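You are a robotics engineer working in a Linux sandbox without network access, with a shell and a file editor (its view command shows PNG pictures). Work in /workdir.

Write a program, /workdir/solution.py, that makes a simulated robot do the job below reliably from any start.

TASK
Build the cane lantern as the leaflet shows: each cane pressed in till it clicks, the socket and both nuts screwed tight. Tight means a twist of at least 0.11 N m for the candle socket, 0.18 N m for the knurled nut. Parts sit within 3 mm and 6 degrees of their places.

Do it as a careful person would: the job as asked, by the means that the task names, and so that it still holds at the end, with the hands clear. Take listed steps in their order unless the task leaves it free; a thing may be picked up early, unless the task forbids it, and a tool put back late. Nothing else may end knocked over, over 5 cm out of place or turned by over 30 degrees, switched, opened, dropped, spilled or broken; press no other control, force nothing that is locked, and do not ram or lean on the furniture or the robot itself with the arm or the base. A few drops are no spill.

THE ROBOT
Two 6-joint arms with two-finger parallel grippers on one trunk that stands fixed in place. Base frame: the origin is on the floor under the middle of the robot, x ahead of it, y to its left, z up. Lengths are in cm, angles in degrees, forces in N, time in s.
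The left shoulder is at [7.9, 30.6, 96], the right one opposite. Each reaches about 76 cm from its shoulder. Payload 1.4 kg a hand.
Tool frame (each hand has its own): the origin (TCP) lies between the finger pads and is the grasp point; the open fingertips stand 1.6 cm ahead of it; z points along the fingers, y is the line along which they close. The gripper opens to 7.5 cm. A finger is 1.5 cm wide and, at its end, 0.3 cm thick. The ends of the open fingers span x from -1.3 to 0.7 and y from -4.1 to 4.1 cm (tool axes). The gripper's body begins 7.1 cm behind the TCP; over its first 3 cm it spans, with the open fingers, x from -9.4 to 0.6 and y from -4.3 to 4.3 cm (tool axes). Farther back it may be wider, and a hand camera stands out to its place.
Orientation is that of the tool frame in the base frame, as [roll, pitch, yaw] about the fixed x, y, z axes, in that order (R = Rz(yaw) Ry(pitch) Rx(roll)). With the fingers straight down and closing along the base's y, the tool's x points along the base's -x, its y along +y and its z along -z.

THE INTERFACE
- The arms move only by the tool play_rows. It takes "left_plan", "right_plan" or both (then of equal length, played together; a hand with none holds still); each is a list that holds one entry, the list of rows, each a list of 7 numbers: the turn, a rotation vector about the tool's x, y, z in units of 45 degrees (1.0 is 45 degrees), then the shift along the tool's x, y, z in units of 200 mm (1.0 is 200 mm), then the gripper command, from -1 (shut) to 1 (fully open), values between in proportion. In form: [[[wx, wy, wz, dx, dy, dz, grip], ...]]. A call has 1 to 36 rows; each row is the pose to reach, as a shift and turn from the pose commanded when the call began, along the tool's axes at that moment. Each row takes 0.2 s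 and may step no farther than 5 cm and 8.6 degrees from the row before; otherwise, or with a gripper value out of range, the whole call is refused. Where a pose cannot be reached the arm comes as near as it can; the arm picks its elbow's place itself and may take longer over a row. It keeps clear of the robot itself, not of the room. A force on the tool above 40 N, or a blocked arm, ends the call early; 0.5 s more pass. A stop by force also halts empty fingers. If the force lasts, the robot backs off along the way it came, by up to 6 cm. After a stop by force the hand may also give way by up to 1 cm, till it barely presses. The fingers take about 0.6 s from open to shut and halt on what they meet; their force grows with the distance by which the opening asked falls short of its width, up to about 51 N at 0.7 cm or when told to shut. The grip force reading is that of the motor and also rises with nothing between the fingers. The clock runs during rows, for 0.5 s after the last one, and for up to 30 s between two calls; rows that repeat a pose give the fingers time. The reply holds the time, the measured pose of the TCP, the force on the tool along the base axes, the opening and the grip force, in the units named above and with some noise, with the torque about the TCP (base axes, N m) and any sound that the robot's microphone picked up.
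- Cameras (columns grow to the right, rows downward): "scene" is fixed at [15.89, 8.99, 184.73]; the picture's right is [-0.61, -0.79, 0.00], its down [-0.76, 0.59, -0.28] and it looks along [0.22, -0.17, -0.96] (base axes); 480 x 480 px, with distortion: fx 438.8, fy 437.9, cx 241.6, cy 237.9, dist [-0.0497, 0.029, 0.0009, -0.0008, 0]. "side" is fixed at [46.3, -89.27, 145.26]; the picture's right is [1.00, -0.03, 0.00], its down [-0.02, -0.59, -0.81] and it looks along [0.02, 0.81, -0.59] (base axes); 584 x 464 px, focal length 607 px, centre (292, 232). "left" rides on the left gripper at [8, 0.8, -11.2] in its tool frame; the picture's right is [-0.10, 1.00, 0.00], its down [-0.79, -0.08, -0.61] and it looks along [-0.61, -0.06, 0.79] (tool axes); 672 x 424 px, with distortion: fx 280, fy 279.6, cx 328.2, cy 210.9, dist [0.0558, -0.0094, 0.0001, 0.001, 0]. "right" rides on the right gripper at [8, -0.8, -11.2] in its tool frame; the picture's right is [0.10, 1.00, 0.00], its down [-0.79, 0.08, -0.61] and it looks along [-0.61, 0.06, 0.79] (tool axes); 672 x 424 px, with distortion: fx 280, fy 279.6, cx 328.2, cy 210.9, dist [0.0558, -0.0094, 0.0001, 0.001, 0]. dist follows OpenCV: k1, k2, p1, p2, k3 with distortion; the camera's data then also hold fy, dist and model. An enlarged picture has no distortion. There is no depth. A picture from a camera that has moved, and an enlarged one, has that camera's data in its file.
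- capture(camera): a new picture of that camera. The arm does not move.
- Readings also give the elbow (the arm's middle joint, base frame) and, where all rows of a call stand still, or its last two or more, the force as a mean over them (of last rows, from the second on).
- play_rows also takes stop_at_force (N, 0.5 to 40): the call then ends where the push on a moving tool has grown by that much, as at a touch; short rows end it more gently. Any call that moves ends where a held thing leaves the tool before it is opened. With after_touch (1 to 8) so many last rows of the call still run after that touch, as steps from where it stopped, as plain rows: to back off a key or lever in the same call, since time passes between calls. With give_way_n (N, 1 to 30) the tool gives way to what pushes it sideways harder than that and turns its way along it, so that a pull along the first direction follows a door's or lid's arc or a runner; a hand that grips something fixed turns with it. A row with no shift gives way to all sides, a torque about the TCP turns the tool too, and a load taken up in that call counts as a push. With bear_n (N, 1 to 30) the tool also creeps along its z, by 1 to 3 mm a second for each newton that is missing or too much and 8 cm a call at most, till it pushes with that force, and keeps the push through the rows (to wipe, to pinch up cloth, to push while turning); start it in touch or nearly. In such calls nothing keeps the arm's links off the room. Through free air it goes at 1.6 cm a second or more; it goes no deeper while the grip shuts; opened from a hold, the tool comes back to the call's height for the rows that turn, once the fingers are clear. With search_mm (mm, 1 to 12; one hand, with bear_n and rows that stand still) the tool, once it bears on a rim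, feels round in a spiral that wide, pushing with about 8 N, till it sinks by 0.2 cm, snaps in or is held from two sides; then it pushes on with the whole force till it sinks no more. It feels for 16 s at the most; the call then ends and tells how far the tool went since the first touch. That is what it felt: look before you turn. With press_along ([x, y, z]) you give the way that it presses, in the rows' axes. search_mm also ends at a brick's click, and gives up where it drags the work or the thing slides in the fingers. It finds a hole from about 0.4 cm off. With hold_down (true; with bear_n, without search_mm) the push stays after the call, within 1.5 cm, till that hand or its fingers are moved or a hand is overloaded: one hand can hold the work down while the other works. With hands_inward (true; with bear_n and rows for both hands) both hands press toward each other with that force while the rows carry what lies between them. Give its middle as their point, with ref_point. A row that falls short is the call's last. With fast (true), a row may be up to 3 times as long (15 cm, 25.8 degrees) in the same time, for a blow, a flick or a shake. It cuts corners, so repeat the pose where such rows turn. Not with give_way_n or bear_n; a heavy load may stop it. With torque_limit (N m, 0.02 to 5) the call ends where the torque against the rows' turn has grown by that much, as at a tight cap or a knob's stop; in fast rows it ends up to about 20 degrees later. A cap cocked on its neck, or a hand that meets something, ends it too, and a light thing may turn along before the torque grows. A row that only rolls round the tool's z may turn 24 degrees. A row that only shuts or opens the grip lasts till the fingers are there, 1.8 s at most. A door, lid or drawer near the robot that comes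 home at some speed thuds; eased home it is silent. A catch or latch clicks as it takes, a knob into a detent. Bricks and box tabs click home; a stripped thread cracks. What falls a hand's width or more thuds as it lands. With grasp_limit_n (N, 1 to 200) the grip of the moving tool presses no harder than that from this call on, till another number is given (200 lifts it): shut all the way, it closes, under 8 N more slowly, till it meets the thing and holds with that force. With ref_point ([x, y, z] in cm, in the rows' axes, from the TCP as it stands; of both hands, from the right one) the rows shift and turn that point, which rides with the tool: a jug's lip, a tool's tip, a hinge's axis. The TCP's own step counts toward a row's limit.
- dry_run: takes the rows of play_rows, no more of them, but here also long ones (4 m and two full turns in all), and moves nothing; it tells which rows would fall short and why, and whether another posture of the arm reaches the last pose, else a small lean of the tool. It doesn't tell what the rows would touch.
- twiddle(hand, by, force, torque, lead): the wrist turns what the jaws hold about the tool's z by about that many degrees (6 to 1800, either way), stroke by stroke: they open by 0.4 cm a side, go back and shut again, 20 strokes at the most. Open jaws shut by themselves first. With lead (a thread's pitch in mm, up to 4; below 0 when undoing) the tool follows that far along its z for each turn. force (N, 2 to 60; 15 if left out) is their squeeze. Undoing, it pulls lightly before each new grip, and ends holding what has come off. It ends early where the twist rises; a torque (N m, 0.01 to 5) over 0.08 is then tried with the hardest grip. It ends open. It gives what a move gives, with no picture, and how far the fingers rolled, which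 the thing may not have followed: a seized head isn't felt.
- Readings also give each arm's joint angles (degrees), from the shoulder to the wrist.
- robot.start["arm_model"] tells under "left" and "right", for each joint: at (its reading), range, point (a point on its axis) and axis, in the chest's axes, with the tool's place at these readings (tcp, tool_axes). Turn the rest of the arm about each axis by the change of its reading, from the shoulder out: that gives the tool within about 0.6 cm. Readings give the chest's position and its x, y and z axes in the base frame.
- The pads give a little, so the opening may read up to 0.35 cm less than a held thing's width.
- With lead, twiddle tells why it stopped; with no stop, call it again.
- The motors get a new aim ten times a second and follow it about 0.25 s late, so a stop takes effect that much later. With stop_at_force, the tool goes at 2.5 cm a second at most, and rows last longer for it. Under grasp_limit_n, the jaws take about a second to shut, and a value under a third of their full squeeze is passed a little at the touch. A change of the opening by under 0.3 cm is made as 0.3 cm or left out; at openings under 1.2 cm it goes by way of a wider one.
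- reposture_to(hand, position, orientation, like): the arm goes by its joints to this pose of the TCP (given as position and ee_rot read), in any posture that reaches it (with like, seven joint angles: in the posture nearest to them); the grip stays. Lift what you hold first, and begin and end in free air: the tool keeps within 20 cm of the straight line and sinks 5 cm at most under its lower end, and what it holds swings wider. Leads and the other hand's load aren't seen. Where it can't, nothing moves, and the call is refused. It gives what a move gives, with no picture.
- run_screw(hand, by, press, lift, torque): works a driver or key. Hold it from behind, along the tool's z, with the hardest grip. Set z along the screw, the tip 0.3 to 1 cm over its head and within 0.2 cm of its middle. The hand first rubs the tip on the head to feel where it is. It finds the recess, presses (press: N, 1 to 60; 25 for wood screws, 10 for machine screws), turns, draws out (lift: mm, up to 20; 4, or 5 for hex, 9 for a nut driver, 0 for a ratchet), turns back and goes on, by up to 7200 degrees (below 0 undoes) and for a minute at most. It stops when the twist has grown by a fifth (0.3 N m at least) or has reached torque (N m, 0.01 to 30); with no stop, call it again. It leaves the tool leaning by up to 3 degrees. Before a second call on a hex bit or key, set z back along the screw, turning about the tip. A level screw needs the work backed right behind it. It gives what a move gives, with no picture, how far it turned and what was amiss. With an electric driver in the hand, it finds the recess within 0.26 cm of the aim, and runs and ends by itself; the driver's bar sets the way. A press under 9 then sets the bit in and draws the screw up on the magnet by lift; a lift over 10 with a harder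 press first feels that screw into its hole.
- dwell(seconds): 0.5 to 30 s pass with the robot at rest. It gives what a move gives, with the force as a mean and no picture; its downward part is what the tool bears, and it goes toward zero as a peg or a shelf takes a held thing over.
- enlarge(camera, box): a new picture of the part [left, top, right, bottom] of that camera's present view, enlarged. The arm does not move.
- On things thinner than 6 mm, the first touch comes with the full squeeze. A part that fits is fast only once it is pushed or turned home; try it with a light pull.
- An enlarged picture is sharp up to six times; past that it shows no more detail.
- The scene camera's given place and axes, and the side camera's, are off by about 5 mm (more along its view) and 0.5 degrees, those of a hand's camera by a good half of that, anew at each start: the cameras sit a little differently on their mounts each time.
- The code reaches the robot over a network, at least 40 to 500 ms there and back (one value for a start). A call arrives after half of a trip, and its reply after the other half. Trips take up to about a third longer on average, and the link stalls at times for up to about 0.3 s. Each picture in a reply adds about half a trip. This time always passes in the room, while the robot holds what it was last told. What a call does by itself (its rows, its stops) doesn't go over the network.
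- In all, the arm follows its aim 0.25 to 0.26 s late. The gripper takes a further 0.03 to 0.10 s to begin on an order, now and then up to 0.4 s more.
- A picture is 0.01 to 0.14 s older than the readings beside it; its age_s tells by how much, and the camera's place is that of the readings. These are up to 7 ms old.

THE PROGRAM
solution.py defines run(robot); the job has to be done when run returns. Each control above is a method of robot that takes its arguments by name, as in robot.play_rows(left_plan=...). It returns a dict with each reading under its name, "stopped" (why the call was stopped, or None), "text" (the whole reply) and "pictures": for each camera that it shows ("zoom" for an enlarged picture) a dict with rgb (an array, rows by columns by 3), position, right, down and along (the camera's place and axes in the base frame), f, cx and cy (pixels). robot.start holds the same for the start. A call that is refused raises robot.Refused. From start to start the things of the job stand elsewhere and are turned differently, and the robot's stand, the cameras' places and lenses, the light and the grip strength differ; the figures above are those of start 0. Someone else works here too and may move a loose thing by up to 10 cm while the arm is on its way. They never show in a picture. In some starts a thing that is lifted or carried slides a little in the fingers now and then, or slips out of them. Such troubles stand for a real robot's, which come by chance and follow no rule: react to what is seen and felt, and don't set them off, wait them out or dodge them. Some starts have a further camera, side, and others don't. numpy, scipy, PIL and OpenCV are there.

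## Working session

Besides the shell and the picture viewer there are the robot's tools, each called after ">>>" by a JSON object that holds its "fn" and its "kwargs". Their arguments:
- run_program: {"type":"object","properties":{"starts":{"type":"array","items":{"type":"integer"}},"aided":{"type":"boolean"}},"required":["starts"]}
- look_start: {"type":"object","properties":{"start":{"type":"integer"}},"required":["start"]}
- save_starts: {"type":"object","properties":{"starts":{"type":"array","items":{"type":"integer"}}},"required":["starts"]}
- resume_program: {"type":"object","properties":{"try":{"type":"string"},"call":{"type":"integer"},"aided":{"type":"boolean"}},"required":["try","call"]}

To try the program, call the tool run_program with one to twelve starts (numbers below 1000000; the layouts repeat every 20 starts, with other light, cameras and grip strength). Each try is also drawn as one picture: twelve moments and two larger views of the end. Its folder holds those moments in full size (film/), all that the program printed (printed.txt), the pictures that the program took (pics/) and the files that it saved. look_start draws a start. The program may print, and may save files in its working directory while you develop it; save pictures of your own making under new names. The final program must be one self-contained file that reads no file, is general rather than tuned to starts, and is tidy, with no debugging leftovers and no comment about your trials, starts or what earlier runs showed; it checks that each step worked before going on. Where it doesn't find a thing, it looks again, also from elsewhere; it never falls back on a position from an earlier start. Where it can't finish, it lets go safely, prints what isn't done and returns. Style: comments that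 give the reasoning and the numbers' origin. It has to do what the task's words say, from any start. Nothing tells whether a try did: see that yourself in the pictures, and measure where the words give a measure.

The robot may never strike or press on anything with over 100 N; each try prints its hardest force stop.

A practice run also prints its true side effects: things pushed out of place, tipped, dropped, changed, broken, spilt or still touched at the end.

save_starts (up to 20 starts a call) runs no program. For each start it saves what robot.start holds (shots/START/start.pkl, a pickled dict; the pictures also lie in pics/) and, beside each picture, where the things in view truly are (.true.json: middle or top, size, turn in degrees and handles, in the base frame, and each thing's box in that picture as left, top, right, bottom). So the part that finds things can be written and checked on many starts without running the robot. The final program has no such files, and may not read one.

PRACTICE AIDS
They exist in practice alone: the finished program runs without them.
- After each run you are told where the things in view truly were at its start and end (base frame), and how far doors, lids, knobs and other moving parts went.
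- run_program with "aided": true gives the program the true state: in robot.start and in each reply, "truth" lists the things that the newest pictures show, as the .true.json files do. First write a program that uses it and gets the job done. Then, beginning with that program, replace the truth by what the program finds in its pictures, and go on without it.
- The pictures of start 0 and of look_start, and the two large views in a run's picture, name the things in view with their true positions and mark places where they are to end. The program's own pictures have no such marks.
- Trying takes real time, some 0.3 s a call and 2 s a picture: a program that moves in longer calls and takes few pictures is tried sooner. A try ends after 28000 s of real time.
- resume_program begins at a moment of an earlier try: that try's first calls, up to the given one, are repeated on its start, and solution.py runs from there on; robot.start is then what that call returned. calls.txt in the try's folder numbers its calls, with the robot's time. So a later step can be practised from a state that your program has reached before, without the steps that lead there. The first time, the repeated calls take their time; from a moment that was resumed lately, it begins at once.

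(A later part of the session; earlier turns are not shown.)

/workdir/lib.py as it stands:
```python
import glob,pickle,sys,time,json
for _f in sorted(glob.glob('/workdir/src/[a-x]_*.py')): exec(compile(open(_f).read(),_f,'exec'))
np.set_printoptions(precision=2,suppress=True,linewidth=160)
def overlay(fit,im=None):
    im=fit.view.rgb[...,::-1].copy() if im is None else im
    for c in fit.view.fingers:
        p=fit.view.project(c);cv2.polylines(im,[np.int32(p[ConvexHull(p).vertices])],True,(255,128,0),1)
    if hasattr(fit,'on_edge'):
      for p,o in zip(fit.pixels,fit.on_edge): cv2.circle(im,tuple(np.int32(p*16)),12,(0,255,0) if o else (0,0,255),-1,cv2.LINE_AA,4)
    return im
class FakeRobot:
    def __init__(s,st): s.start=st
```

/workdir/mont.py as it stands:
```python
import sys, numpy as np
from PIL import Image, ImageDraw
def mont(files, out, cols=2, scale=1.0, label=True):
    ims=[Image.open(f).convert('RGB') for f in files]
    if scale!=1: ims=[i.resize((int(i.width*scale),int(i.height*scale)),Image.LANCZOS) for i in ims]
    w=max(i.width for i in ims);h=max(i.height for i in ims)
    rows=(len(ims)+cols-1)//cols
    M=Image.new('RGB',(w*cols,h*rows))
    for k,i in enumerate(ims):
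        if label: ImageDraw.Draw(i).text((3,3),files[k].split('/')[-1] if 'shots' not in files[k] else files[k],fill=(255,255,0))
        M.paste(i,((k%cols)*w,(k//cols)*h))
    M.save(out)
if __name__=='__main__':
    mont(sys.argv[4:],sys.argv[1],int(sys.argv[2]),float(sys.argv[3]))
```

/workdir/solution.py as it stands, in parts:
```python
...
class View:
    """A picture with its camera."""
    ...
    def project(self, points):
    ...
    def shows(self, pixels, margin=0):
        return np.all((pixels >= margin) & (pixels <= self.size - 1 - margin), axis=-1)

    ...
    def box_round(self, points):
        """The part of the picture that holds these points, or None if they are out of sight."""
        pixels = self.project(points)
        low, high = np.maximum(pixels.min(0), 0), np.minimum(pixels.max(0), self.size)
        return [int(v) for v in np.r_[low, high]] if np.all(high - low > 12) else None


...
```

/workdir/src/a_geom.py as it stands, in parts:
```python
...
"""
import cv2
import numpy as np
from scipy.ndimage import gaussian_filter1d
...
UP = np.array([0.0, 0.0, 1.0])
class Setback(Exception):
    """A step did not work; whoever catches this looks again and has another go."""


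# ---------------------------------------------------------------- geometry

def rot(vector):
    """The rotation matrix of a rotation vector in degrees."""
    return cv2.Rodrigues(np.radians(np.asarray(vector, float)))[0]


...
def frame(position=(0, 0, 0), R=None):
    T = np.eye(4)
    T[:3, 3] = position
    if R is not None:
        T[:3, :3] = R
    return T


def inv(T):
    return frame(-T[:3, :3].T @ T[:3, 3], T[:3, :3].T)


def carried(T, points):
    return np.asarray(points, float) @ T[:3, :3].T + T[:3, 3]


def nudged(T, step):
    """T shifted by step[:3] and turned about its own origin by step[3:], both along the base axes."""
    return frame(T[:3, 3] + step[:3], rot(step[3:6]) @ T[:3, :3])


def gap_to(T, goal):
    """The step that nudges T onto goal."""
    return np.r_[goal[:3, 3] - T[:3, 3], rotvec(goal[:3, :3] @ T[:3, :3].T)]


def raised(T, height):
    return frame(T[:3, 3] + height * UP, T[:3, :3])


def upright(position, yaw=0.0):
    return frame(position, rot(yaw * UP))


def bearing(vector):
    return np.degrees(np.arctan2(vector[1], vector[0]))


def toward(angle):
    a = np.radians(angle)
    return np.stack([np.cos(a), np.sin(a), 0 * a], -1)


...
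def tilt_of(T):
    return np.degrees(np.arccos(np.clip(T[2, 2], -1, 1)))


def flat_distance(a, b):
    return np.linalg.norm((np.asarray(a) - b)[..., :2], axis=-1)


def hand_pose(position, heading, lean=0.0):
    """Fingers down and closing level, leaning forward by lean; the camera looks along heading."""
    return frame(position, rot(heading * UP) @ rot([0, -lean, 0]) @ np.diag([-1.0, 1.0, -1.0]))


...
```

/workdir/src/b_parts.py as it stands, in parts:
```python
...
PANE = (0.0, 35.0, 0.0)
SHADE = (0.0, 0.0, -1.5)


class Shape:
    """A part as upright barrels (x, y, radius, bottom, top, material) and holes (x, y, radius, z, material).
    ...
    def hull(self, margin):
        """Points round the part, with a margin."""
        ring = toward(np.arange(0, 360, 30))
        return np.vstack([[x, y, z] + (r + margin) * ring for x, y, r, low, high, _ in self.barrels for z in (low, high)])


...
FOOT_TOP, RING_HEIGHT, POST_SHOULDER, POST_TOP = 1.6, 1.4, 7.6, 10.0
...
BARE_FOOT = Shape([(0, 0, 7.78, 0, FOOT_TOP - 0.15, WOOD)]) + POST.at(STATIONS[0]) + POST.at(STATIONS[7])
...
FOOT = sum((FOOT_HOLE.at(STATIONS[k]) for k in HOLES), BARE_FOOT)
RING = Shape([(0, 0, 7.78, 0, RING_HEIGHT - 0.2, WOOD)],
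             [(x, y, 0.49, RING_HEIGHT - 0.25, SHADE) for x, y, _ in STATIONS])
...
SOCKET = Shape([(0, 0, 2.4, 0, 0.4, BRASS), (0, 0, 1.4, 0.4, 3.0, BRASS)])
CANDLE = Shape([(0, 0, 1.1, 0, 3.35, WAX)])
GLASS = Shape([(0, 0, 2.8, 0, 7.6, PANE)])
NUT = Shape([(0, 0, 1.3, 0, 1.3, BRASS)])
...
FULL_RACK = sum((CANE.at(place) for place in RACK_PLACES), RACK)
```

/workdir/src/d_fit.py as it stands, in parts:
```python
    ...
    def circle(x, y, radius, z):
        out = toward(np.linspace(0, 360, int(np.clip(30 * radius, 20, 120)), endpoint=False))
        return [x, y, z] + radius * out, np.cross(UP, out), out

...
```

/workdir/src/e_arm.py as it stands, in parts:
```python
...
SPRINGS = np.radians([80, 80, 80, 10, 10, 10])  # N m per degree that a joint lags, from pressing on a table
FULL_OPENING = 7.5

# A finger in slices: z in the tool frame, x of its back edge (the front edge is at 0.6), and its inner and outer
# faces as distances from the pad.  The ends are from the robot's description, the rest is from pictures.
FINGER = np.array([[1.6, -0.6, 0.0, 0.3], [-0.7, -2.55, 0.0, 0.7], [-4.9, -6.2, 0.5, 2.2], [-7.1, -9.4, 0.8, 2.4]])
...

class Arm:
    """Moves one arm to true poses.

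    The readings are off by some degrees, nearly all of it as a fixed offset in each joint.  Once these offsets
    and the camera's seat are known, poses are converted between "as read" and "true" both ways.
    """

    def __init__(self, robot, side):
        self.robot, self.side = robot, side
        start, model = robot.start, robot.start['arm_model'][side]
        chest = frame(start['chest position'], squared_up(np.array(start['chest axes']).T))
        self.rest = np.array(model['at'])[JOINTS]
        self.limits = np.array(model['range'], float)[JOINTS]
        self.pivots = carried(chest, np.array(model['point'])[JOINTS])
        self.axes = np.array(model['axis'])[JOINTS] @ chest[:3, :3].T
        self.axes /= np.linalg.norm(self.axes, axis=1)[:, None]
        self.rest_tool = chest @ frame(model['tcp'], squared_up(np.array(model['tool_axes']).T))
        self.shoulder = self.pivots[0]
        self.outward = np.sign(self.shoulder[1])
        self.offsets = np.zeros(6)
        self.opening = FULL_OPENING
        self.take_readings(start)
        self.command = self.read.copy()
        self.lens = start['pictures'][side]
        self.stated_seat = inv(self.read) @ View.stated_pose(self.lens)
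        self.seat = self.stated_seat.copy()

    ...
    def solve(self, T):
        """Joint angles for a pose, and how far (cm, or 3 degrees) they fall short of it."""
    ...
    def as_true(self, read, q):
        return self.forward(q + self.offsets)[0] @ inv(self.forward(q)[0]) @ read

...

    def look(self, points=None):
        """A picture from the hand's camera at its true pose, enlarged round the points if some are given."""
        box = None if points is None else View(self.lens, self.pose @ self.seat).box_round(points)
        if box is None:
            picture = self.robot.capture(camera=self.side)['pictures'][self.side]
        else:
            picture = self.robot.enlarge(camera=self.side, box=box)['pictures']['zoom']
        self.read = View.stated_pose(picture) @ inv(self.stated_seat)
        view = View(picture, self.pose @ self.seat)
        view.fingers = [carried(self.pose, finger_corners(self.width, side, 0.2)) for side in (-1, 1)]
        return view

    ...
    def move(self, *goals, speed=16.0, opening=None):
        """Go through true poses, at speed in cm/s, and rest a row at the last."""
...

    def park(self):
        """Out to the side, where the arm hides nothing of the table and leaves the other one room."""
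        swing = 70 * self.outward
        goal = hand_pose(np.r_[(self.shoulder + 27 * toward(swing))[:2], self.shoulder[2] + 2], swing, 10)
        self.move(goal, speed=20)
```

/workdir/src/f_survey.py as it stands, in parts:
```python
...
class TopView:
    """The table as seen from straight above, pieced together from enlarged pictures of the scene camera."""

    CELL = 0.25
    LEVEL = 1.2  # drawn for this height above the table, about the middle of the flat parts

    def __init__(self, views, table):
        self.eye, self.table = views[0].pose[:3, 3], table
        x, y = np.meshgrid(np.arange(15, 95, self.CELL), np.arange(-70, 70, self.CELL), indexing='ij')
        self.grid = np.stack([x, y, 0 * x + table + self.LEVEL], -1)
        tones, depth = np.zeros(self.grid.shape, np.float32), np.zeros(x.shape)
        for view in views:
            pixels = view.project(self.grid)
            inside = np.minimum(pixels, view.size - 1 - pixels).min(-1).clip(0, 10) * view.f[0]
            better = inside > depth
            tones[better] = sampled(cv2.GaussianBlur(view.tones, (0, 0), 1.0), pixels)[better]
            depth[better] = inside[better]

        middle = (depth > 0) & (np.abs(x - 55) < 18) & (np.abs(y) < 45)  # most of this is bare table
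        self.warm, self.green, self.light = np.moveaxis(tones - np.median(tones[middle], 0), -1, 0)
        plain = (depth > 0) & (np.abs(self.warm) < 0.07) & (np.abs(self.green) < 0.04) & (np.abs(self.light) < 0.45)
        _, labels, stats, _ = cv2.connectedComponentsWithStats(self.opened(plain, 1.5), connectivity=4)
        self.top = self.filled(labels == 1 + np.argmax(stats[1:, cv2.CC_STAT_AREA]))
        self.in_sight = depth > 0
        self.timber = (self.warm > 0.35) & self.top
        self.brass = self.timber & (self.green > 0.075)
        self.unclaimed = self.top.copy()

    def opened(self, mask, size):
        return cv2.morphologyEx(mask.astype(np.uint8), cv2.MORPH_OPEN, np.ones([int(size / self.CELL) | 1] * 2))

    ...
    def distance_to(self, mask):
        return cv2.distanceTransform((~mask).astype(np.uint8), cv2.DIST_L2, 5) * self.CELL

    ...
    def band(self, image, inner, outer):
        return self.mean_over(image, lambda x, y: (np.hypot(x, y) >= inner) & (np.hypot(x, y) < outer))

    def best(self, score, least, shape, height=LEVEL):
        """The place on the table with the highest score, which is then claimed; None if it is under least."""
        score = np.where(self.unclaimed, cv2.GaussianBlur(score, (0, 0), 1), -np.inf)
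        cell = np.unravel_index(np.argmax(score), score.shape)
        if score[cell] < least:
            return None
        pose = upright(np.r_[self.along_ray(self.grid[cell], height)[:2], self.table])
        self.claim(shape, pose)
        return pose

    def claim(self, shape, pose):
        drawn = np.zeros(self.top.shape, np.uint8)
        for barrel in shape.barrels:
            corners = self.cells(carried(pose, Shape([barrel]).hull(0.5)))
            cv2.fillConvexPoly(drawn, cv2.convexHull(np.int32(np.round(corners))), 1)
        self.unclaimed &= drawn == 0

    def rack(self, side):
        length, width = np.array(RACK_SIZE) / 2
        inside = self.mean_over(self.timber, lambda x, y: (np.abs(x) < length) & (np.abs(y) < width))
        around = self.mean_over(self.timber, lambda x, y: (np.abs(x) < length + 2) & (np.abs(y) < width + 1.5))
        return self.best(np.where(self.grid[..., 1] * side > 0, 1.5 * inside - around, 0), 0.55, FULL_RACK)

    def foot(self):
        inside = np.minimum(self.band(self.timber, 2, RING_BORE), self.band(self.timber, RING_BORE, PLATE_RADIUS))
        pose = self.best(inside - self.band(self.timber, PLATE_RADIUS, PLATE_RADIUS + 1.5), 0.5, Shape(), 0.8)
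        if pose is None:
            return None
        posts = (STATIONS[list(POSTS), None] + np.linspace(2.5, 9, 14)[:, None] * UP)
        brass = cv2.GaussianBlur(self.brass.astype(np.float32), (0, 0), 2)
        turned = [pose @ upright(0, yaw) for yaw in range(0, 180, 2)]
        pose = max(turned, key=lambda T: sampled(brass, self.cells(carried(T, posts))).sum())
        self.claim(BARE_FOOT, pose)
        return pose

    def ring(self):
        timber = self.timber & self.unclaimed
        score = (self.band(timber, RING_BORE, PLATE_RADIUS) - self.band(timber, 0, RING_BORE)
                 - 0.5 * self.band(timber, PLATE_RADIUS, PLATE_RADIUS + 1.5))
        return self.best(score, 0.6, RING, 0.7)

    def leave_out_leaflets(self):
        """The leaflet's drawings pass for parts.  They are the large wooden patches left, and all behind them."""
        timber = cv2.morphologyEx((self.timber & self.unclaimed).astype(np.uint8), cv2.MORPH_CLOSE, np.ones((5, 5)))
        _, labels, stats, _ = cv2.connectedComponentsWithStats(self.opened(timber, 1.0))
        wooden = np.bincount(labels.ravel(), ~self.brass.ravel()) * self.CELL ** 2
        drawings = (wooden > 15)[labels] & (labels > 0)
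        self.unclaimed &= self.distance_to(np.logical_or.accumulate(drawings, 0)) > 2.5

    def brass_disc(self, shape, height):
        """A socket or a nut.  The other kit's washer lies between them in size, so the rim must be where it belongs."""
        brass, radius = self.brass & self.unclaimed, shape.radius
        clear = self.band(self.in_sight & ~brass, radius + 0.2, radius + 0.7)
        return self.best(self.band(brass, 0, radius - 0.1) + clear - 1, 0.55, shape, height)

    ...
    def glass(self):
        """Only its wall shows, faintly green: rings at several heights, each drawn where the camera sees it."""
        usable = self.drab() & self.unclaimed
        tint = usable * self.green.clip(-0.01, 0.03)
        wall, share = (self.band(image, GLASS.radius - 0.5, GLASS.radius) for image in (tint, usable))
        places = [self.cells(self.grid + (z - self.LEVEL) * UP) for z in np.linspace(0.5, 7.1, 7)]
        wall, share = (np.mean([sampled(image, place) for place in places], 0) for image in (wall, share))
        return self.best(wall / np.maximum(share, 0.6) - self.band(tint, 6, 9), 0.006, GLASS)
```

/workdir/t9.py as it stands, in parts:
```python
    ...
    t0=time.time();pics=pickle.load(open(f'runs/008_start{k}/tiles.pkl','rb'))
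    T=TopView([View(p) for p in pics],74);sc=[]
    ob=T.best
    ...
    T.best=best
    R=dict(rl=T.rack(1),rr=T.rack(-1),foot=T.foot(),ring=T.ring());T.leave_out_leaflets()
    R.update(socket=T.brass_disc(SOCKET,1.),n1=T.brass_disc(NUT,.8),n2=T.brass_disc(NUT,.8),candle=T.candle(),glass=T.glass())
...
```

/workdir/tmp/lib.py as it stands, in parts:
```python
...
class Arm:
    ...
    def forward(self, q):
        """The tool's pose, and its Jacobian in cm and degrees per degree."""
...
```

View /workdir/tmp/m.png

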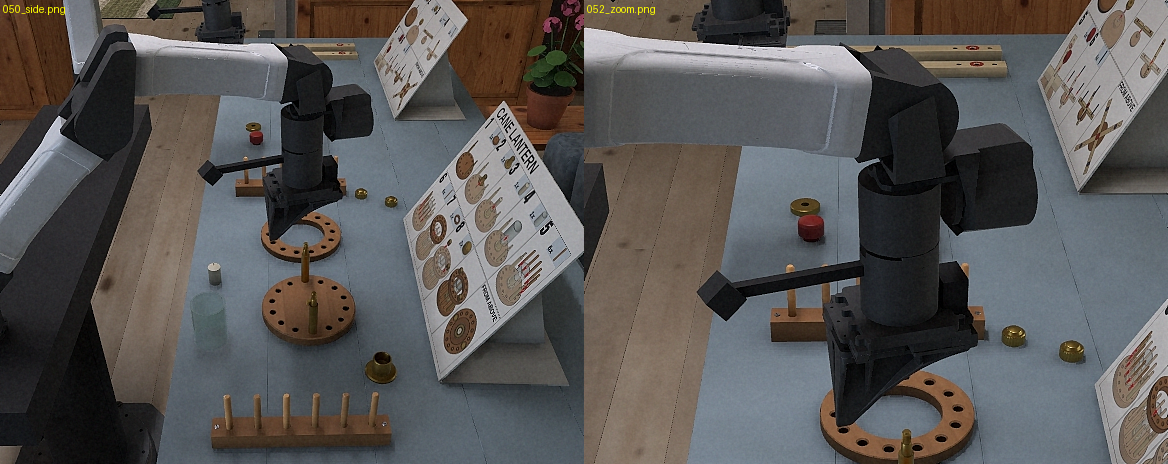

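```bash
cd /workdir && python3 - <<'E'
s=open('src/f_survey.py').read()
s=s.replace("def __init__(self, views, table):","def __init__(self, views, table, shoulders):")
s=s.replace("        self.unclaimed = self.top.copy()\n","""        self.unclaimed = self.top.copy()
        self.likely = np.min([flat_distance(self.grid, s) for s in shoulders], 0) < 76  # the arms' reach
""")
s=s.replace("score = np.where(self.unclaimed, cv2","score = np.where(self.unclaimed & self.likely, cv2")
s=s.replace("self.unclaimed &= self.distance_to(np.logical","self.likely &= self.distance_to(np.logical")
s=s.replace("self.band(tint, 6, 9), 0.006, GLASS)","self.band(tint, 6, 9), 0.011, GLASS)")
s+='''    def other_things(self):
        """Barrels over whatever else stands on the table, as tall as the other kit's pegs."""
        odd = self.opened((np.abs(self.warm) > 0.15) & self.unclaimed & (self.distance_to(~self.top) > 1), 1.0)
        lattice = (slice(None, None, 6),) * 2
        return [(x, y, 1.0, self.table, self.table + 10) for x, y, _ in self.grid[lattice][odd[lattice] > 0]]

'''
open('src/f_survey.py','w').write(s)
E
sed -i 's/TopView(\[View(p) for p in pics\],74)/TopView([View(p) for p in pics],74,[[6,30,0],[6,-30,0]])/' t9.py
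cat > src/g_bench.py <<'E'

# ---------------------------------------------------------------- what stands where

SHAPES = {'foot': FOOT, 'ring': RING, 'socket': SOCKET, 'candle': CANDLE, 'glass': GLASS, 'nut 1': NUT, 'nut 2': NUT,
          'left rack': FULL_RACK, 'right rack': FULL_RACK}


def clearance(points, barrels):
    """The least distance from points to barrels (x, y, radius, bottom, top), each taken down to the table."""
    if len(barrels) == 0:
        return np.inf
    aside = flat_distance(points[:, None], barrels[:, :3]) - barrels[:, 2]
    above = points[:, 2:] - barrels[:, 4]
    return (np.hypot(aside.clip(0), above.clip(0)) + np.maximum(aside, above).clip(max=0)).min()


class Bench:
    """The table and the things on it."""

    def __init__(self, robot, arms):
        self.robot, self.arms = robot, arms
        self.table = 74.0  # a table's usual height; calibrate() measures it
        self.shapes = dict(SHAPES)  # the foot's shape grows and the racks' shrink as the work goes on
        self.poses = {}
        self.others = []
        self.top_view = None
        self.scene_error = np.zeros(3)

    def scene_views(self):
        whole = View(self.robot.capture(camera='scene')['pictures']['scene'])
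        corners = np.array([[0, 0, 0], [0, 33, 0], [33, 0, 0], [33, 33, 0]])
        boxes = [whole.box_round(corners + [x, y, self.table]) for x in (20, 53) for y in (-66, -33, 0, 33)]
        return [whole] + [View(self.robot.enlarge(camera='scene', box=box)['pictures']['zoom']) for box in boxes if box]

    def read_off(self, views, names, error):
        """Find the named things in pictures from one place.  Large ones come first, so as to rule them out."""
        top = TopView(views, self.table, [arm.shoulder for arm in self.arms])
        found = {'left rack': top.rack(1), 'right rack': top.rack(-1), 'foot': top.foot(self.shapes['foot'])}
        if 'ring' in names:
            found['ring'] = top.ring()
        top.leave_out_leaflets()
        finders = {'socket': lambda: top.brass_disc(SOCKET, 1.0), 'nut 1': lambda: top.brass_disc(NUT, 0.8),
                   'nut 2': lambda: top.brass_disc(NUT, 0.8), 'candle': top.candle, 'glass': top.glass}
        found.update({name: finder() for name, finder in finders.items() if name in names})
        return top, {name: nudged(T, np.r_[-error, 0, 0, 0]) for name, T in found.items() if T is not None}

    def survey(self, names):
        for arm in self.arms:
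            self.park(arm)
        self.top_view, found = self.read_off(self.scene_views(), names, self.scene_error)
        self.others = self.top_view.other_things()
        self.poses.update(found)
        missing = [name for name in names if name not in found]
        if missing:
            raise Setback('not found: %s' % ', '.join(missing))

    def barrels(self, without=(), near=None):
        """All that a hand has to keep clear of."""
        rows = list(self.others)
        for name, pose in self.poses.items():
            if name not in without:
                for x, y, radius, low, high, _ in self.shapes[name].barrels + self.shapes[name].screens:
                    rows.append((*carried(pose, [x, y, 0])[:2], radius, pose[2, 3] + low, pose[2, 3] + high + 0.2))
        rows = np.array(rows).reshape(-1, 5)
        return rows if near is None else rows[flat_distance(rows[:, :3], near) - rows[:, 2] < 22]

    # Getting about

    def overhead(self, arm, pose, opening):
        """The pose above this one at which hand and load pass over everything; drawn in where it is out of reach."""
        lowest = carried(pose, np.vstack([hand_points(opening), arm.load_points()]))[:, 2].min()
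        pose = raised(pose, max(0.0, self.table + self.headroom() - lowest))
        inward = toward(bearing(arm.shoulder - pose[:3, 3]))
        for _ in range(30):
            if arm.slack(pose) >= 0:
                break
            pose = frame(pose[:3, 3] + 0.5 * inward, pose[:3, :3])
        return pose

    def headroom(self):
        return self.barrels()[:, 4].max(initial=self.table + POST_TOP) - self.table + 1.5

    def travel(self, arm, goal, opening=None):
        """Up, across and down to goal, with the other arm out of the way."""
        for other in self.arms:
            if other is not arm:
                self.park(other)
        way = [self.overhead(arm, arm.pose, arm.opening), self.overhead(arm, goal, arm.opening)]
        if goal[2, 3] < way[-1][2, 3]:
            arm.move(*way, opening=opening)
            arm.move(goal, speed=10)
        else:
            arm.move(way[0], goal, opening=opening)

    def park(self, arm):
        """Out to the side, where the arm hides nothing of the table and leaves the other one room."""
        swing = 70 * arm.outward
        goal = hand_pose(np.r_[(arm.shoulder + 27 * toward(swing))[:2], arm.shoulder[2] + 2], swing, 10)
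        if flat_distance(arm.pose[:3, 3], goal[:3, 3]) > 4:
            arm.move(self.overhead(arm, arm.pose, arm.opening), goal, speed=20)

    def hand_choices(self, arm, tip, opening, leans, barrels, rise):
        """For each lean, the cost and pose of the best way to have the fingertips at tip and lift them by rise."""
        swing, points, best = bearing(tip - arm.shoulder), hand_points(opening), {}
        for lean in leans:
            for roll in range(-90, 91, 15):
                pose = hand_pose(tip, swing + roll, lean) @ frame(-FINGERTIP)
                cost = self.hand_cost(arm, pose, points, barrels, rise) + abs(roll) / 60
                if cost < best.get(lean, [np.inf])[0]:
                    best[lean] = cost, pose
        return best

    def hand_cost(self, arm, pose, points, barrels, rise):
        slack = arm.slack(pose)
        if slack < 0:
            return np.inf
        slack = min(slack, arm.slack(raised(pose, rise)))
        points = carried(pose, points)
        room = min(clearance(points, barrels), points[:, 2].min() - self.table + 1.0)
        if slack < 0 or room < 0.2:
            return np.inf
        return max(0, 15 - slack) / 8 + 3 * max(0, 1.5 - room) ** 2

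    # Seeing

    def spot(self, arm, name, reach, spread, least=0.55):
        """Look at a thing with a hand's camera and note where it stands."""
        shape, guess = self.shapes[name], self.poses[name]
        view = arm.look(carried(guess, shape.hull(reach + 0.5)))
        fit = Fit(view, shape + self.screens_round(name), guess, spread, reach)
        if fit.support < least:
            raise Lost('the %s is not where it was' % name)
        return fit

    def screens_round(self, name):
        """The neighbours of a thing, in its own frame, since they may hide part of it."""
        into = inv(self.poses[name])
        rows = self.barrels([name], near=self.poses[name][:3, 3])[len(self.others) * 0:]
        level = self.poses[name][2, 3]
        return Shape(screens=[(*carried(into, [x, y, level])[:2], r, low - level, high - level, NOTHING)
                              for x, y, r, low, high in rows])

    def calibrate(self):
        """Find each arm's joint offsets and camera seat, and the table's height, from looks at foot and ring."""
        plates = ('foot', 'ring')
        surveyed = {name: self.poses[name] for name in plates}
        sightings = []
        # Per arm: six offsets and the seat's three shifts and turns.  Per plate: x, y and yaw.  Then the table.
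        spread = np.r_[np.tile([0.6, 1.5, 1.5, 3, 3, 4, 0.3, 0.3, 0.3, 0.35, 0.35, 0.35], 2), np.tile([1, 1, 10], 2), 1]
        table = self.table

        def misses(x):
            for arm, own in zip(self.arms, x[:24].reshape(2, 12)):
                arm.offsets, arm.seat = own[:6], arm.stated_seat @ frame(own[6:9], rot(own[9:]))
            self.table = table + x[30]
            for name, (dx, dy, yaw) in zip(plates, x[24:30].reshape(2, 3)):
                self.poses[name] = nudged(surveyed[name], np.array([dx, dy, x[30], 0, 0, yaw]))
            gaps = [gap_to(arm.as_true(read, q) @ arm.seat @ seen, self.poses[name]) / (0.07 * np.repeat([1, 3], 3))
                    for arm, name, q, read, seen in sightings]
            return np.r_[np.ravel(gaps), x / spread]

        x = np.zeros(len(spread))
        for arm in self.arms:
            own = 0
            for name in plates:
                for roll, lean in ((0, 10), (-55, 0), (0, 40), (55, 0), (25, 25), (-25, 25))[:6 if name == 'foot' else 4]:
                    pose = self.viewpoint(arm, self.poses[name][:3, 3], roll, lean)
                    if pose is None:
                        continue
                    self.travel(arm, pose)
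                    fit = self.sight_plate(arm, name, 4.5 if own < 3 else 2.5)
                    sightings.append((arm, name, arm.q, arm.read, inv(fit.view.pose) @ fit.pose))
                    own += 1
                    x = least_squares(misses, x, max_nfev=4).x
                    left_over = misses(x)[:6 * len(sightings)]
        self.scene_error += np.mean([surveyed[name][:3, 3] - self.poses[name][:3, 3] for name in plates], 0) * [1, 1, 0]
        for name in set(self.poses) - set(plates):
            self.poses[name] = nudged(self.poses[name], np.r_[-self.scene_error[:2], x[30], 0, 0, 0])
        return left_over

    def sight_plate(self, arm, name, reach):
        """A free fit of foot or ring.  The scene camera does not tell how the ring's holes lie, so turns are tried."""
        shape, guess = self.shapes[name], self.poses[name]
        view = arm.look(carried(guess, shape.hull(reach)))
        shape = shape + self.screens_round(name)
        fits = []
        for yaw in (0, -8.6, 8.6):
            fit = Fit(view, shape, guess @ upright(0, yaw), [2, 2, 2, 6, 6, 6], reach)
            fits.append(Fit(view, shape, fit.pose, [2, 2, 2, 6, 6, 6], 0.3))
            if fits[-1].support > 0.85:
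                break
        fit = max(fits, key=lambda f: f.support)
        if fit.support < 0.7:
            raise Lost('the %s is not where it was' % name)
        return fit

    def viewpoint(self, arm, point, roll, lean):
        """A pose above everything from which the hand's camera has a point in plain view, or None."""
        heading = bearing(point - arm.shoulder) + roll
        height = self.headroom() + 3
        pose = hand_pose(point + height * UP - 0.7 * height * np.tan(np.radians(lean)) * toward(heading), heading, lean)
        pose = self.overhead(arm, pose, FULL_OPENING)
        camera = View(arm.lens, pose @ arm.seat)
        rim = camera.project(point + 8 * toward(np.arange(0, 360, 45)))
        return pose if arm.slack(pose) >= 0 and camera.shows(rim).all() else None

E
python3 - <<'E'
s=open('/workdir/src/a_geom.py').read()
s=s.replace('''another go."""
''','''another go."""


class Lost(Setback):
    """A thing is not where it was last seen, so the whole table has to be looked over."""
''')
open('/workdir/src/a_geom.py','w').write(s)
s=open('/workdir/src/b_parts.py').read()
s=s.replace("SHADE = (0.0, 0.0, -1.5)\n","SHADE = (0.0, 0.0, -1.5)\nNOTHING = (0.0, 0.0, 0.0)\n")
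open('/workdir/src/b_parts.py','w').write(s)
s=open('/workdir/src/f_survey.py').read()
s=s.replace("def foot(self):","def foot(self, shape):").replace("self.claim(BARE_FOOT, pose)","self.claim(shape, pose)").replace("for barrel in shape.barrels:","for barrel in shape.barrels + shape.screens:")
open('/workdir/src/f_survey.py','w').write(s)
s=open('/workdir/src/e_arm.py').read()
s=s[:s.index("\n    def park(self)")]+"\n"
s=s.replace('''class Arm:''','''@lru_cache(None)
def hand_points(opening):
    """Points on fingers, body and camera, in the tool frame."""
    points = []
    for z in np.arange(1.6, -7.2, -0.58):
        back, inner, outer = (np.interp(-z, -FINGER[:, 0], FINGER[:, k]) for k in (1, 2, 3))
        points += [[x, side * (opening / 2 + y), z] for x in np.linspace(back, 0.6, 3 + int(-back))
                   for y in (inner, outer) for side in (-1, 1)]
    points += [[x, y, -7.1] for x in np.linspace(-9.4, 0.6, 9) for y in np.linspace(-4.3, 4.3, 8)]
    points += [[x, y, -10.1] for x in (-9.4, 0.6) for y in np.linspace(-4.3, 4.3, 8)]
    points += [[x, y, -11.2] + 1.6 * side * axis for x, y in ((8, -0.8), (8, 0.8)) for axis in np.eye(3) for side in (-1, 1)]
    points += [[x, 0, -11.2] for x in (2, 3.5, 5)]
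    return np.array(points)


class Arm:''')
s=s.replace("FULL_OPENING = 7.5\n","FULL_OPENING = 7.5\nFINGERTIP = np.array([0, 0, 1.6])\n")
s=s.replace("        self.opening = FULL_OPENING\n","        self.opening = FULL_OPENING\n        self.load = None  # the shape and the pose in the tool frame of what the hand holds\n")
s=s.replace("    def look(self",'''    def load_points(self):
        return np.zeros((0, 3)) if self.load is None else carried(self.load[1], self.load[0].hull(0))

    def look(self''')
open('/workdir/src/e_arm.py','w').write(s)
s=open('/workdir/src/a_geom.py').read()
s=s.replace("import cv2\n","from functools import lru_cache\n\nimport cv2\n")
open('/workdir/src/a_geom.py','w').write(s)
E
sed -i 's/T.foot()/T.foot(FOOT)/' t9.py
cat > dev_hooks.py <<'E'

# ======================================================= DEV HOOKS
import pickle,base64,time,sys,traceback
np.set_printoptions(precision=2,suppress=True,linewidth=200)
class D: n=0;pic=0;plays=[];t=0;truth=None;ck=0;save=True
def log(*a):
    with open('log.txt','a') as f: print('[%d %.0fs]'%(D.n,D.t),*a,file=f)
def fm(T): return '%s yaw %.1f tilt %.1f'%(T[:3,3],bearing(T[:3,0]),tilt_of(T))
class Spy:
    def __init__(s,r): s.r=r;s.start=r.start;s.Refused=r.Refused
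    def __getattr__(s,k):
        def call(**kw):
            rep=getattr(s.r,k)(**kw);D.n+=1;D.t=rep.get('time',D.t);D.truth=rep.get('truth',D.truth)
            extra={a:b for a,b in rep.items() if not a.startswith(('left_','right_','chest')) and a not in('time','text','pictures','truth') and b is not None}
            if extra: log('  ',k,extra)
            return rep
        return call
def overlay(fit):
    im=fit.view.rgb[...,::-1].copy()
    for c in fit.view.fingers:
        p=fit.view.project(c);cv2.polylines(im,[np.int32(p[ConvexHull(p).vertices])],True,(255,128,0),1)
    if hasattr(fit,'on_edge'):
      for p,o in zip(fit.pixels,fit.on_edge): cv2.circle(im,tuple(np.int32(p*16)),12,(0,255,0) if o else (0,0,255),-1,cv2.LINE_AA,4)
    return im
_fi=Fit.__init__
def _fit(s,view,shape,*a,**k):
    _fi(s,view,shape,*a,**k);D.pic+=1;nm='f%04d_%d.jpg'%(D.n,D.pic)
    log('   fit',nm,'r%.1f'%shape.radius,'sup %.2f n %d'%(s.support,s.count),'step',s.step)
    if D.save: cv2.imwrite(nm,overlay(s))
Fit.__init__=_fit
_pl=Arm.play
def _play(s,commands,*a,**k):
    q0=s.q.copy();r=_pl(s,commands,*a,**k)
    D.plays.append((s.side,D.n,q0,[s.solve(c)[0] for c in commands[-4:]],s.solve(s.read)[0],s.q.copy(),k));return r
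Arm.play=_play
def shot(robot,cam,pts,name):
    v=View(robot.start0['pictures'][cam]) if hasattr(robot,'start0') and 0 else D.cams.get(cam)
    if v is None: return
    p=robot.enlarge(camera=cam,box=v.box_round(pts))['pictures']['zoom'];cv2.imwrite('s%04d_%s.jpg'%(D.n,name),p['rgb'][...,::-1])
def checkpoint(obj,name):
    import io
    class P(pickle.Pickler):
        def persistent_id(s,o): return 'robot' if isinstance(o,Spy) else None
        def reducer_override(s,o):
            if type(o).__name__ in CLS and not isinstance(o,type): return (dict,(),None,None,iter([('__cls',type(o).__name__),('__d',{k:v for k,v in o.__dict__.items() if k not in('_tones',)})]))
            return NotImplemented
    b=io.BytesIO();P(b).dump((obj,D.n,D.cams));import zlib;open('ck_%s.pkl'%name,'wb').write(zlib.compress(b.getvalue(),1));log('CHECKPOINT',name,'call',D.n)
CLS=('Bench','Arm','Shape','View','TopView','Builder','Grasp','Hold')
def restore(robot,path):
    import io,zlib
    class U(pickle.Unpickler):
        def persistent_load(s,i): return robot
    memo={}
    def fix(o):
        if id(o) in memo: return memo[id(o)]
        if isinstance(o,dict) and '__cls' in o:
            c=globals()[o['__cls']];n=c.__new__(c);memo[id(o)]=n;n.__dict__.update({k:fix(v) for k,v in o['__d'].items()})
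            if c is View:n._tones=None
            return n
        if isinstance(o,dict): return {k:fix(v) for k,v in o.items()}
        if isinstance(o,(list,tuple)): return type(o)(fix(v) for v in o)
        return o
    raw=U(io.BytesIO(zlib.decompress(open(path,'rb').read()))).load();obj,D.n,D.cams=fix(raw);return obj
def dev_run(body):
    def run(robot):
        spy=Spy(robot);D.cams={c:View(p) for c,p in robot.start.get('pictures',{}).items() if c in('scene','side')};D.truth=robot.start.get('truth')
        try: body(spy)
        except Exception: log(traceback.format_exc());print(traceback.format_exc()[-600:])
        pickle.dump(D.plays,open('plays.pkl','wb'))
    return run
E
cat > mk.sh <<'E'
#!/bin/bash
# mk.sh [dev script]: build solution.py
cd /workdir; cat src/[a-z]_*.py > solution.py
[ -n "$1" ] && cat dev_hooks.py $1 >> solution.py
python3 -c "import ast;ast.parse(open('solution.py').read())" && wc -l solution.py
E
chmod +x mk.sh
cat > x1.py <<'E'
@dev_run
def run(robot):
    arms=[Arm(robot,s) for s in('right','left')];b=Bench(robot,arms)
    b.survey(list(SHAPES));log({k:v[:2,3] for k,v in b.poses.items()},len(b.others))
    t=time.process_time();e=b.calibrate().reshape(-1,6)*.07*np.repeat([1,3],3)
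    print(len(e),'rms',np.sqrt((e**2).mean(0)),'table %.2f'%b.table,b.scene_error,'cpu %.1f'%(time.process_time()-t))
    for a in arms: print(a.offsets,gap_to(np.eye(4),inv(a.stated_seat)@a.seat))
    log(e);checkpoint(b,'cal')
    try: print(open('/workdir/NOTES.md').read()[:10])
    except Exception as x: print(x)
E
./mk.sh x1.py
```

```text
1021 solution.py
```

>>> {"fn": "run_program", "kwargs": {"starts": [0,2]}}

```text
start 0: the program ran to its end; ended at 56 s after 34 calls; force stops 0; side effects: none; picture: runs/009_start0/film.png
truly, at the start (base frame, cm): lantern foot middle [51.2, -14.7, 79.0], turned 93.0 degrees; short candle middle [34.9, -6.6, 75.9], turned 107.0 degrees; lantern glass middle [35.3, -20.3, 77.8], turned 59.0 degrees; lantern ring middle [50.6, 6.3, 74.7], turned -74.0 degrees; candle socket middle [61.5, -27.8, 75.5], turned -55.0 degrees; lantern cane middle [39.5, 23.0, 78.7], turned -90.0 degrees; lantern cane middle [43.3, 23.0, 78.7], turned -90.0 degrees; lantern cane middle [47.1, 23.0, 78.7], turned -90.0 degrees; lantern cane middle [50.9, 23.0, 78.7], turned -90.0 degrees; lantern cane middle [54.7, 23.0, 78.7], turned -90.0 degrees; lantern cane middle [58.5, 23.0, 78.7], turned -90.0 degrees; lantern cane middle [39.5, -39.0, 78.7], turned -90.0 degrees; lantern cane middle [43.3, -39.0, 78.7], turned -90.0 degrees; lantern cane middle [47.1, -39.0, 78.7], turned -90.0 degrees; lantern cane middle [50.9, -39.0, 78.7], turned -90.0 degrees; lantern cane middle [54.7, -39.0, 78.7], turned -90.0 degrees
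truly, at the end (base frame, cm): lantern foot middle [51.2, -14.7, 79.0], turned 93.0 degrees; short candle middle [34.9, -6.6, 75.9], turned 107.0 degrees; lantern glass middle [35.3, -20.3, 77.8], turned 59.0 degrees; lantern ring middle [50.6, 6.3, 74.7], turned -74.0 degrees; candle socket middle [61.5, -27.8, 75.5], turned -55.0 degrees; lantern cane middle [39.5, 23.0, 78.7], turned -90.0 degrees; lantern cane middle [43.3, 23.0, 78.7], turned -90.0 degrees; lantern cane middle [47.1, 23.0, 78.7], turned -90.0 degrees; lantern cane middle [50.9, 23.0, 78.7], turned -90.0 degrees; lantern cane middle [54.7, 23.0, 78.7], turned -90.0 degrees; lantern cane middle [58.5, 23.0, 78.7], turned -90.0 degrees; lantern cane middle [39.5, -39.0, 78.7], turned -90.0 degrees; lantern cane middle [43.3, -39.0, 78.7], turned -90.0 degrees; lantern cane middle [47.1, -39.0, 78.7], turned -90.0 degrees; lantern cane middle [50.9, -39.0, 78.7], turned -90.0 degrees; lantern cane middle [54.7, -39.0, 78.7], turned -90.0 degrees
8 rms [0.06 0.05 0.05 0.12 0.33 0.1 ] table 74.60 [-0.44  0.68  0.  ] cpu 3.9
[-0.28 -0.88 -0.45  0.02  0.29  7.28] [ 0.18 -0.11 -0.28  0.25 -0.15 -0.11]
[-0.05 -0.7  -0.27 -2.44 -0.16 -2.9 ] [-0.04 -0.44 -0.18 -0.13  0.05  0.07]
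# notes (d

start 2: the program ran to its end; ended at 33 s after 19 calls; force stops 0; side effects: none; picture: runs/009_start2/film.png
truly, at the start (base frame, cm): lantern foot middle [53.2, 1.5, 79.0], turned 5.0 degrees; short candle middle [47.2, -39.2, 75.9], turned -145.0 degrees; lantern glass middle [77.6, -25.2, 77.8], turned 21.0 degrees; lantern ring middle [38.2, 21.6, 74.7], turned -14.0 degrees; candle socket middle [50.3, -12.6, 75.5], turned -38.0 degrees; lantern cane middle [39.5, 33.0, 78.7], turned -90.0 degrees; lantern cane middle [43.3, 33.0, 78.7], turned -90.0 degrees; lantern cane middle [47.1, 33.0, 78.7], turned -90.0 degrees; lantern cane middle [50.9, 33.0, 78.7], turned -90.0 degrees; lantern cane middle [54.7, 33.0, 78.7], turned -90.0 degrees; lantern cane middle [58.5, 33.0, 78.7], turned -90.0 degrees; lantern cane middle [39.5, -29.0, 78.7], turned -90.0 degrees; lantern cane middle [43.3, -29.0, 78.7], turned -90.0 degrees; lantern cane middle [47.1, -29.0, 78.7], turned -90.0 degrees; lantern cane middle [50.9, -29.0, 78.7], turned -90.0 degrees; lantern cane middle [54.7, -29.0, 78.7], turned -90.0 degrees
truly, at the end (base frame, cm): lantern foot middle [53.2, 1.5, 79.0], turned 5.0 degrees; short candle middle [47.2, -39.2, 75.9], turned -145.0 degrees; lantern glass middle [77.6, -25.2, 77.8], turned 21.0 degrees; lantern ring middle [38.2, 21.6, 74.7], turned -14.0 degrees; candle socket middle [50.3, -12.6, 75.5], turned -38.0 degrees; lantern cane middle [39.5, 33.0, 78.7], turned -90.0 degrees; lantern cane middle [43.3, 33.0, 78.7], turned -90.0 degrees; lantern cane middle [47.1, 33.0, 78.7], turned -90.0 degrees; lantern cane middle [50.9, 33.0, 78.7], turned -90.0 degrees; lantern cane middle [54.7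, 33.0, 78.7], turned -90.0 degrees; lantern cane middle [58.5, 33.0, 78.7], turned -90.0 degrees; lantern cane middle [39.5, -29.0, 78.7], turned -90.0 degrees; lantern cane middle [43.3, -29.0, 78.7], turned -90.0 degrees; lantern cane middle [47.1, -29.0, 78.7], turned -90.0 degrees; lantern cane middle [50.9, -29.0, 78.7], turned -90.0 degrees; lantern cane middle [54.7, -29.0, 78.7], turned -90.0 degrees
Traceback (most recent call last):
  File "solution.py", line 1008, in run
    try: body(spy)
         ~~~~^^^^^
  File "solution.py", line 1016, in run
    t=time.process_time();e=b.calibrate().reshape(-1,6)*.07*np.repeat([1,3],3)
                            ~~~~~~~~~~~^^
  File "solution.py", line 906, in calibrate
    fit = self.sight_plate(arm, name, 4.5 if own < 3 else 2.5)
  File "solution.py", line 929, in sight_plate
    raise Lost('the %s is not where it was' % name)
<run_path>.Lost: the ring is not where it was
```

```bash
cd /workdir && cat runs/009_start0/log.txt | cut -c1-200| head -30; cat runs/009_start2/log.txt | cut -c1-200 | head -16; python3 mont.py tmp/m.png 3 0.6 $(ls runs/009_start2/f*.jpg | awk 'NR%2==0' | head -6)
```

```text
[1 3s]    play_rows {"right joints allow a turn about the tool's z of": [120.0, -120.0]}
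[2 6s]    play_rows {"left joints allow a turn about the tool's z of": [120.0, -120.0]}
[3 6s]    capture {'taken': ''}
[4 6s]    enlarge {'2.82 times; it has an f, cx and cy of its own': ''}
[5 6s]    enlarge {'2.71 times; it has an f, cx and cy of its own': ''}
[6 6s]    enlarge {'2.55 times; it has an f, cx and cy of its own': ''}
[7 6s]    enlarge {'2.67 times; it has an f, cx and cy of its own': ''}
[8 6s]    enlarge {'2.99 times; it has an f, cx and cy of its own': ''}
[9 6s]    enlarge {'2.90 times; it has an f, cx and cy of its own': ''}
[10 6s]    enlarge {'2.79 times; it has an f, cx and cy of its own': ''}
[11 6s]    enlarge {'2.62 times; it has an f, cx and cy of its own': ''}
[11 6s] {'left rack': array([49. , 23.5]), 'right rack': array([ 49.  , -38.25]), 'foot': array([ 51.38, -14.33]), 'ring': array([50.66,  6.74]), 'socket': array([ 61.33, -26.82]), 'nut 1': array([69.
[12 16s]    play_rows {"right joints allow a turn about the tool's z of": [120.0, -120.0]}
[13 16s]    enlarge {'1.96 times; it has an f, cx and cy of its own': ''}
[13 16s]    fit f0013_1.jpg r7.8 sup 1.00 n 404 step [ 0.13 -0.41 -0.53 -1.35  0.34  8.68]
[13 16s]    fit f0013_2.jpg r7.8 sup 1.00 n 404 step [-0.    0.    0.   -0.    0.01  0.02]
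[14 20s]    play_rows {"right joints allow a turn about the tool's z of": [70.0, 0.0]}
[15 20s]    enlarge {'1.90 times; it has an f, cx and cy of its own': ''}
[15 20s]    fit f0015_3.jpg r7.8 sup 0.98 n 354 step [-0.42 -0.24  0.01  0.36  0.07  0.  ]
[15 20s]    fit f0015_4.jpg r7.8 sup 0.98 n 354 step [-0. -0.  0.  0.  0. -0.]
[16 22s]    play_rows {'right hand out of reach, approached as far as the arm can': 'row 3 (row 3: joint 4 at its end (1 is at the shoulder); short by 0.2 cm and 7.0 degrees)', "right joints allow a t
[17 22s]    enlarge {'1.91 times; it has an f, cx and cy of its own': ''}
[17 22s]    fit f0017_5.jpg r7.8 sup 1.00 n 355 step [-0.19  0.18 -0.01  0.03  0.    0.33]
[17 22s]    fit f0017_6.jpg r7.8 sup 1.00 n 355 step [-0. -0.  0.  0.  0.  0.]
[18 25s]    play_rows {'right hand out of reach, approached as far as the arm can': 'row 11 (row 11: joint 6 at its end (1 is at the shoulder); short by 0.1 cm and 3.0 degrees)', "right joints allow a
[19 26s]    play_rows {'right hand out of reach, approached as far as the arm can': 'row 1 (row 1: joint 6 at its end (1 is at the shoulder); short by 2.2 cm and 3.0 degrees)', "right joints allow a t
[20 33s]    play_rows {'left hand out of reach, approached as far as the arm can': 'row 30 (row 30: the arm would meet the other arm; short by 1.3 cm and 2.0 degrees)', "left joints allow a turn about
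[21 33s]    enlarge {'2.18 times; it has an f, cx and cy of its own': ''}
[21 33s]    fit f0021_7.jpg r7.8 sup 0.98 n 300 step [ 0.01  0.22 -0.59  3.12 -1.19  0.1 ]
[21 33s]    fit f0021_8.jpg r7.8 sup 0.98 n 300 step [-0.   -0.   -0.    0.02  0.   -0.  ]
[1 4s]    play_rows {"right joints allow a turn about the tool's z of": [120.0, -120.0]}
[2 7s]    play_rows {"left joints allow a turn about the tool's z of": [120.0, -120.0]}
[3 7s]    capture {'taken': ''}
[4 7s]    enlarge {'2.80 times; it has an f, cx and cy of its own': ''}
[5 7s]    enlarge {'3.01 times; it has an f, cx and cy of its own': ''}
[6 7s]    enlarge {'3.15 times; it has an f, cx and cy of its own': ''}
[7 7s]    enlarge {'3.26 times; it has an f, cx and cy of its own': ''}
[8 7s]    enlarge {'2.94 times; it has an f, cx and cy of its own': ''}
[9 7s]    enlarge {'3.07 times; it has an f, cx and cy of its own': ''}
[10 7s]    enlarge {'3.18 times; it has an f, cx and cy of its own': ''}
[11 7s]    enlarge {'3.32 times; it has an f, cx and cy of its own': ''}
[11 7s] {'left rack': array([48., 32.]), 'right rack': array([ 48.5, -30. ]), 'foot': array([52.31,  0.82]), 'ring': array([37.25, 20.92]), 'socket': array([ 49.27, -13.49]), 'nut 1': array([35.75,  3
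[12 21s]    play_rows {"right joints allow a turn about the tool's z of": [120.0, -120.0]}
[13 21s]    enlarge {'1.58 times; it has an f, cx and cy of its own': ''}
[13 21s]    fit f0013_1.jpg r7.8 sup 0.95 n 541 step [ 1.26 -0.88 -0.57 -2.93  1.67 -1.15]
[13 21s]    fit f0013_2.jpg r7.8 sup 0.94 n 541 step [ 0.   -0.   -0.    0.01  0.02 -0.03]
```

View /workdir/tmp/m.png

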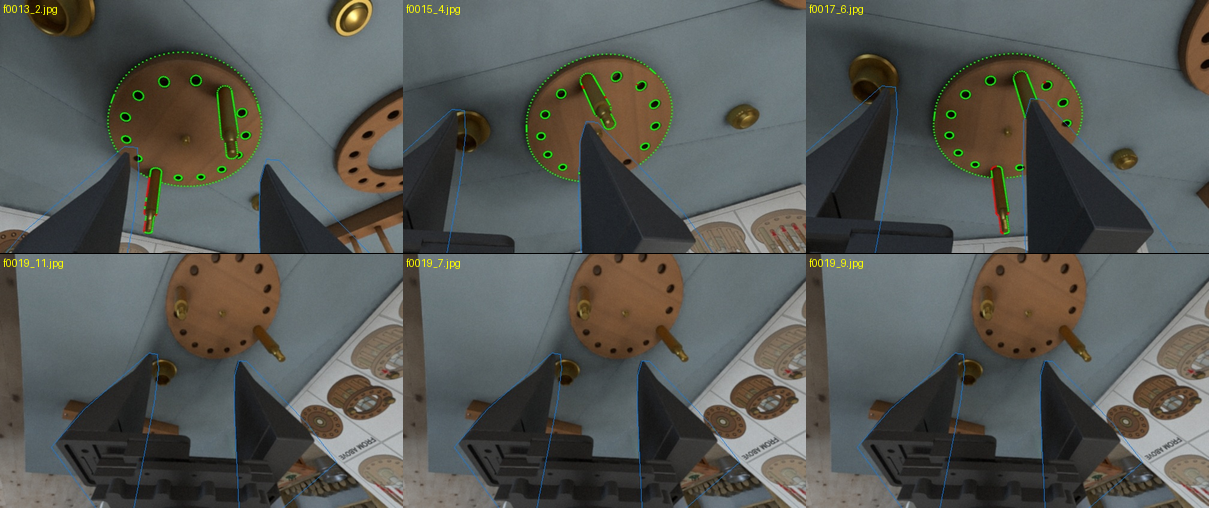

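```bash
cd /workdir && sed -i "s/and b is not None}/and b is not None and 'joints allow' not in a and k not in('enlarge','capture')}/" dev_hooks.py && cat > t11.py <<'E'
from lib import *
st=pickle.load(open('shots/0/start.pkl','rb'));a=Arm(FakeRobot(st),'right');print(a.limits.T)
for r in('009_start0','009_start2'):
  for p in pickle.load(open(f'runs/{r}/plays.pkl','rb'))[:9]: print(p[0],p[1],p[3][-1],p[5],a.forward(p[3][-1])[0][:3,3])
for z in(78,84,90,96,102):
  print(z,[ (lambda ok:(ok[0],ok[-1]) if ok else None)([r for r in range(10,76) if a.slack(hand_pose(np.r_[6+r,-30,z],0,l))>=0]) for l in(-15,0,10,20,30,45,60)])
E
python3 t11.py
```

```text
[[-148.  -88.    2.  -88.    2. -118.]
 [ 173.  118.  175.   88.  178.  118.]]
right 1 [-69.98   0.58 112.44  56.98  90.    -0.01] [-69.8   0.8 112.   57.4  89.7  -0.4] [ 15.23 -55.36  93.91]
left 2 [-70.03   0.58 112.45  56.97  90.    -0.01] [-69.5   0.5 112.6  57.1  90.3   0. ] [ 15.21 -55.37  93.9 ]
right 12 [39.46 62.45 30.54 77.01 90.   -0.01] [39.4 61.5 32.  76.1 89.7  0. ] [44.64  1.79 88.5 ]
right 14 [35.06 63.57 30.18 87.31 90.17 47.11] [35.1 63.7 30.4 87.  90.4 47. ] [42.7  -0.38 88.16]
right 16 [ 43.4   61.36  34.34  85.3   89.85 -55.99] [35.4 64.7 28.2 87.7 90.5 40.3] [42.82 -0.15 88.2 ]
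right 19 [-70.04   0.99 112.5   57.58  89.81  -6.03] [ 34.5  43.2  68.7  69.4  90.9 114.8] [ 14.73 -55.25  93.71]
left 20 [44.32 63.41 28.58 78.01 90.   -0.  ] [28.9 48.8 54.  67.2 89.9 -0.1] [41.89  5.03 88.54]
right 22 [-70.04   1.29 112.62  57.16  89.81  -6.02] [ 34.4  43.5  68.   70.3  91.  114.8] [ 14.76 -55.35  93.52]
left 23 [ 47.83  62.6   31.74  66.54 101.56  29.14] [27.3 46.5 58.9 57.1 99.8 21.9] [43.59  9.63 88.24]
right 1 [-69.97   0.56 112.45  56.98  90.     0.01] [-69.9   0.7 112.2  57.2  90.2   0.3] [ 15.24 -55.36  93.91]
left 2 [-70.01   0.58 112.46  56.97  90.     0.01] [-69.9   0.8 112.3  57.1  89.8  -0.2] [ 15.22 -55.37  93.9 ]
right 12 [33.67 61.25 32.85 75.9  90.    0.  ] [33.6 60.4 34.2 75.2 90.  -0.2] [47.5  -2.36 88.51]
right 14 [29.15 61.73 33.49 87.54 91.69 50.83] [29.3 61.6 34.8 86.8 92.1 50.5] [44.99 -4.92 88.3 ]
right 16 [ 37.63  59.65  37.43  85.96  91.76 -49.93] [30.8 63.9 29.8 87.9 91.9 27. ] [44.6  -5.15 88.55]
right 18 [58.37 63.92 28.36 81.13 91.62 -0.38] [29.8 66.2 28.3 89.1 95.  96.3] [32.05 11.31 88.26]
78 [(11, 42), (16, 48), (20, 52), (25, 57), (29, 61), (36, 67), (40, 71)]
84 [(10, 40), (13, 47), (17, 51), (22, 55), (27, 60), (34, 66), (40, 71)]
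90 [(10, 36), (10, 45), (10, 49), (13, 54), (20, 58), (29, 65), (38, 70)]
96 [(10, 28), (10, 40), (10, 46), (10, 51), (10, 56), (10, 63), (32, 69)]
102 [None, (14, 31), (10, 41), (10, 47), (10, 52), (10, 60), (10, 67)]
```

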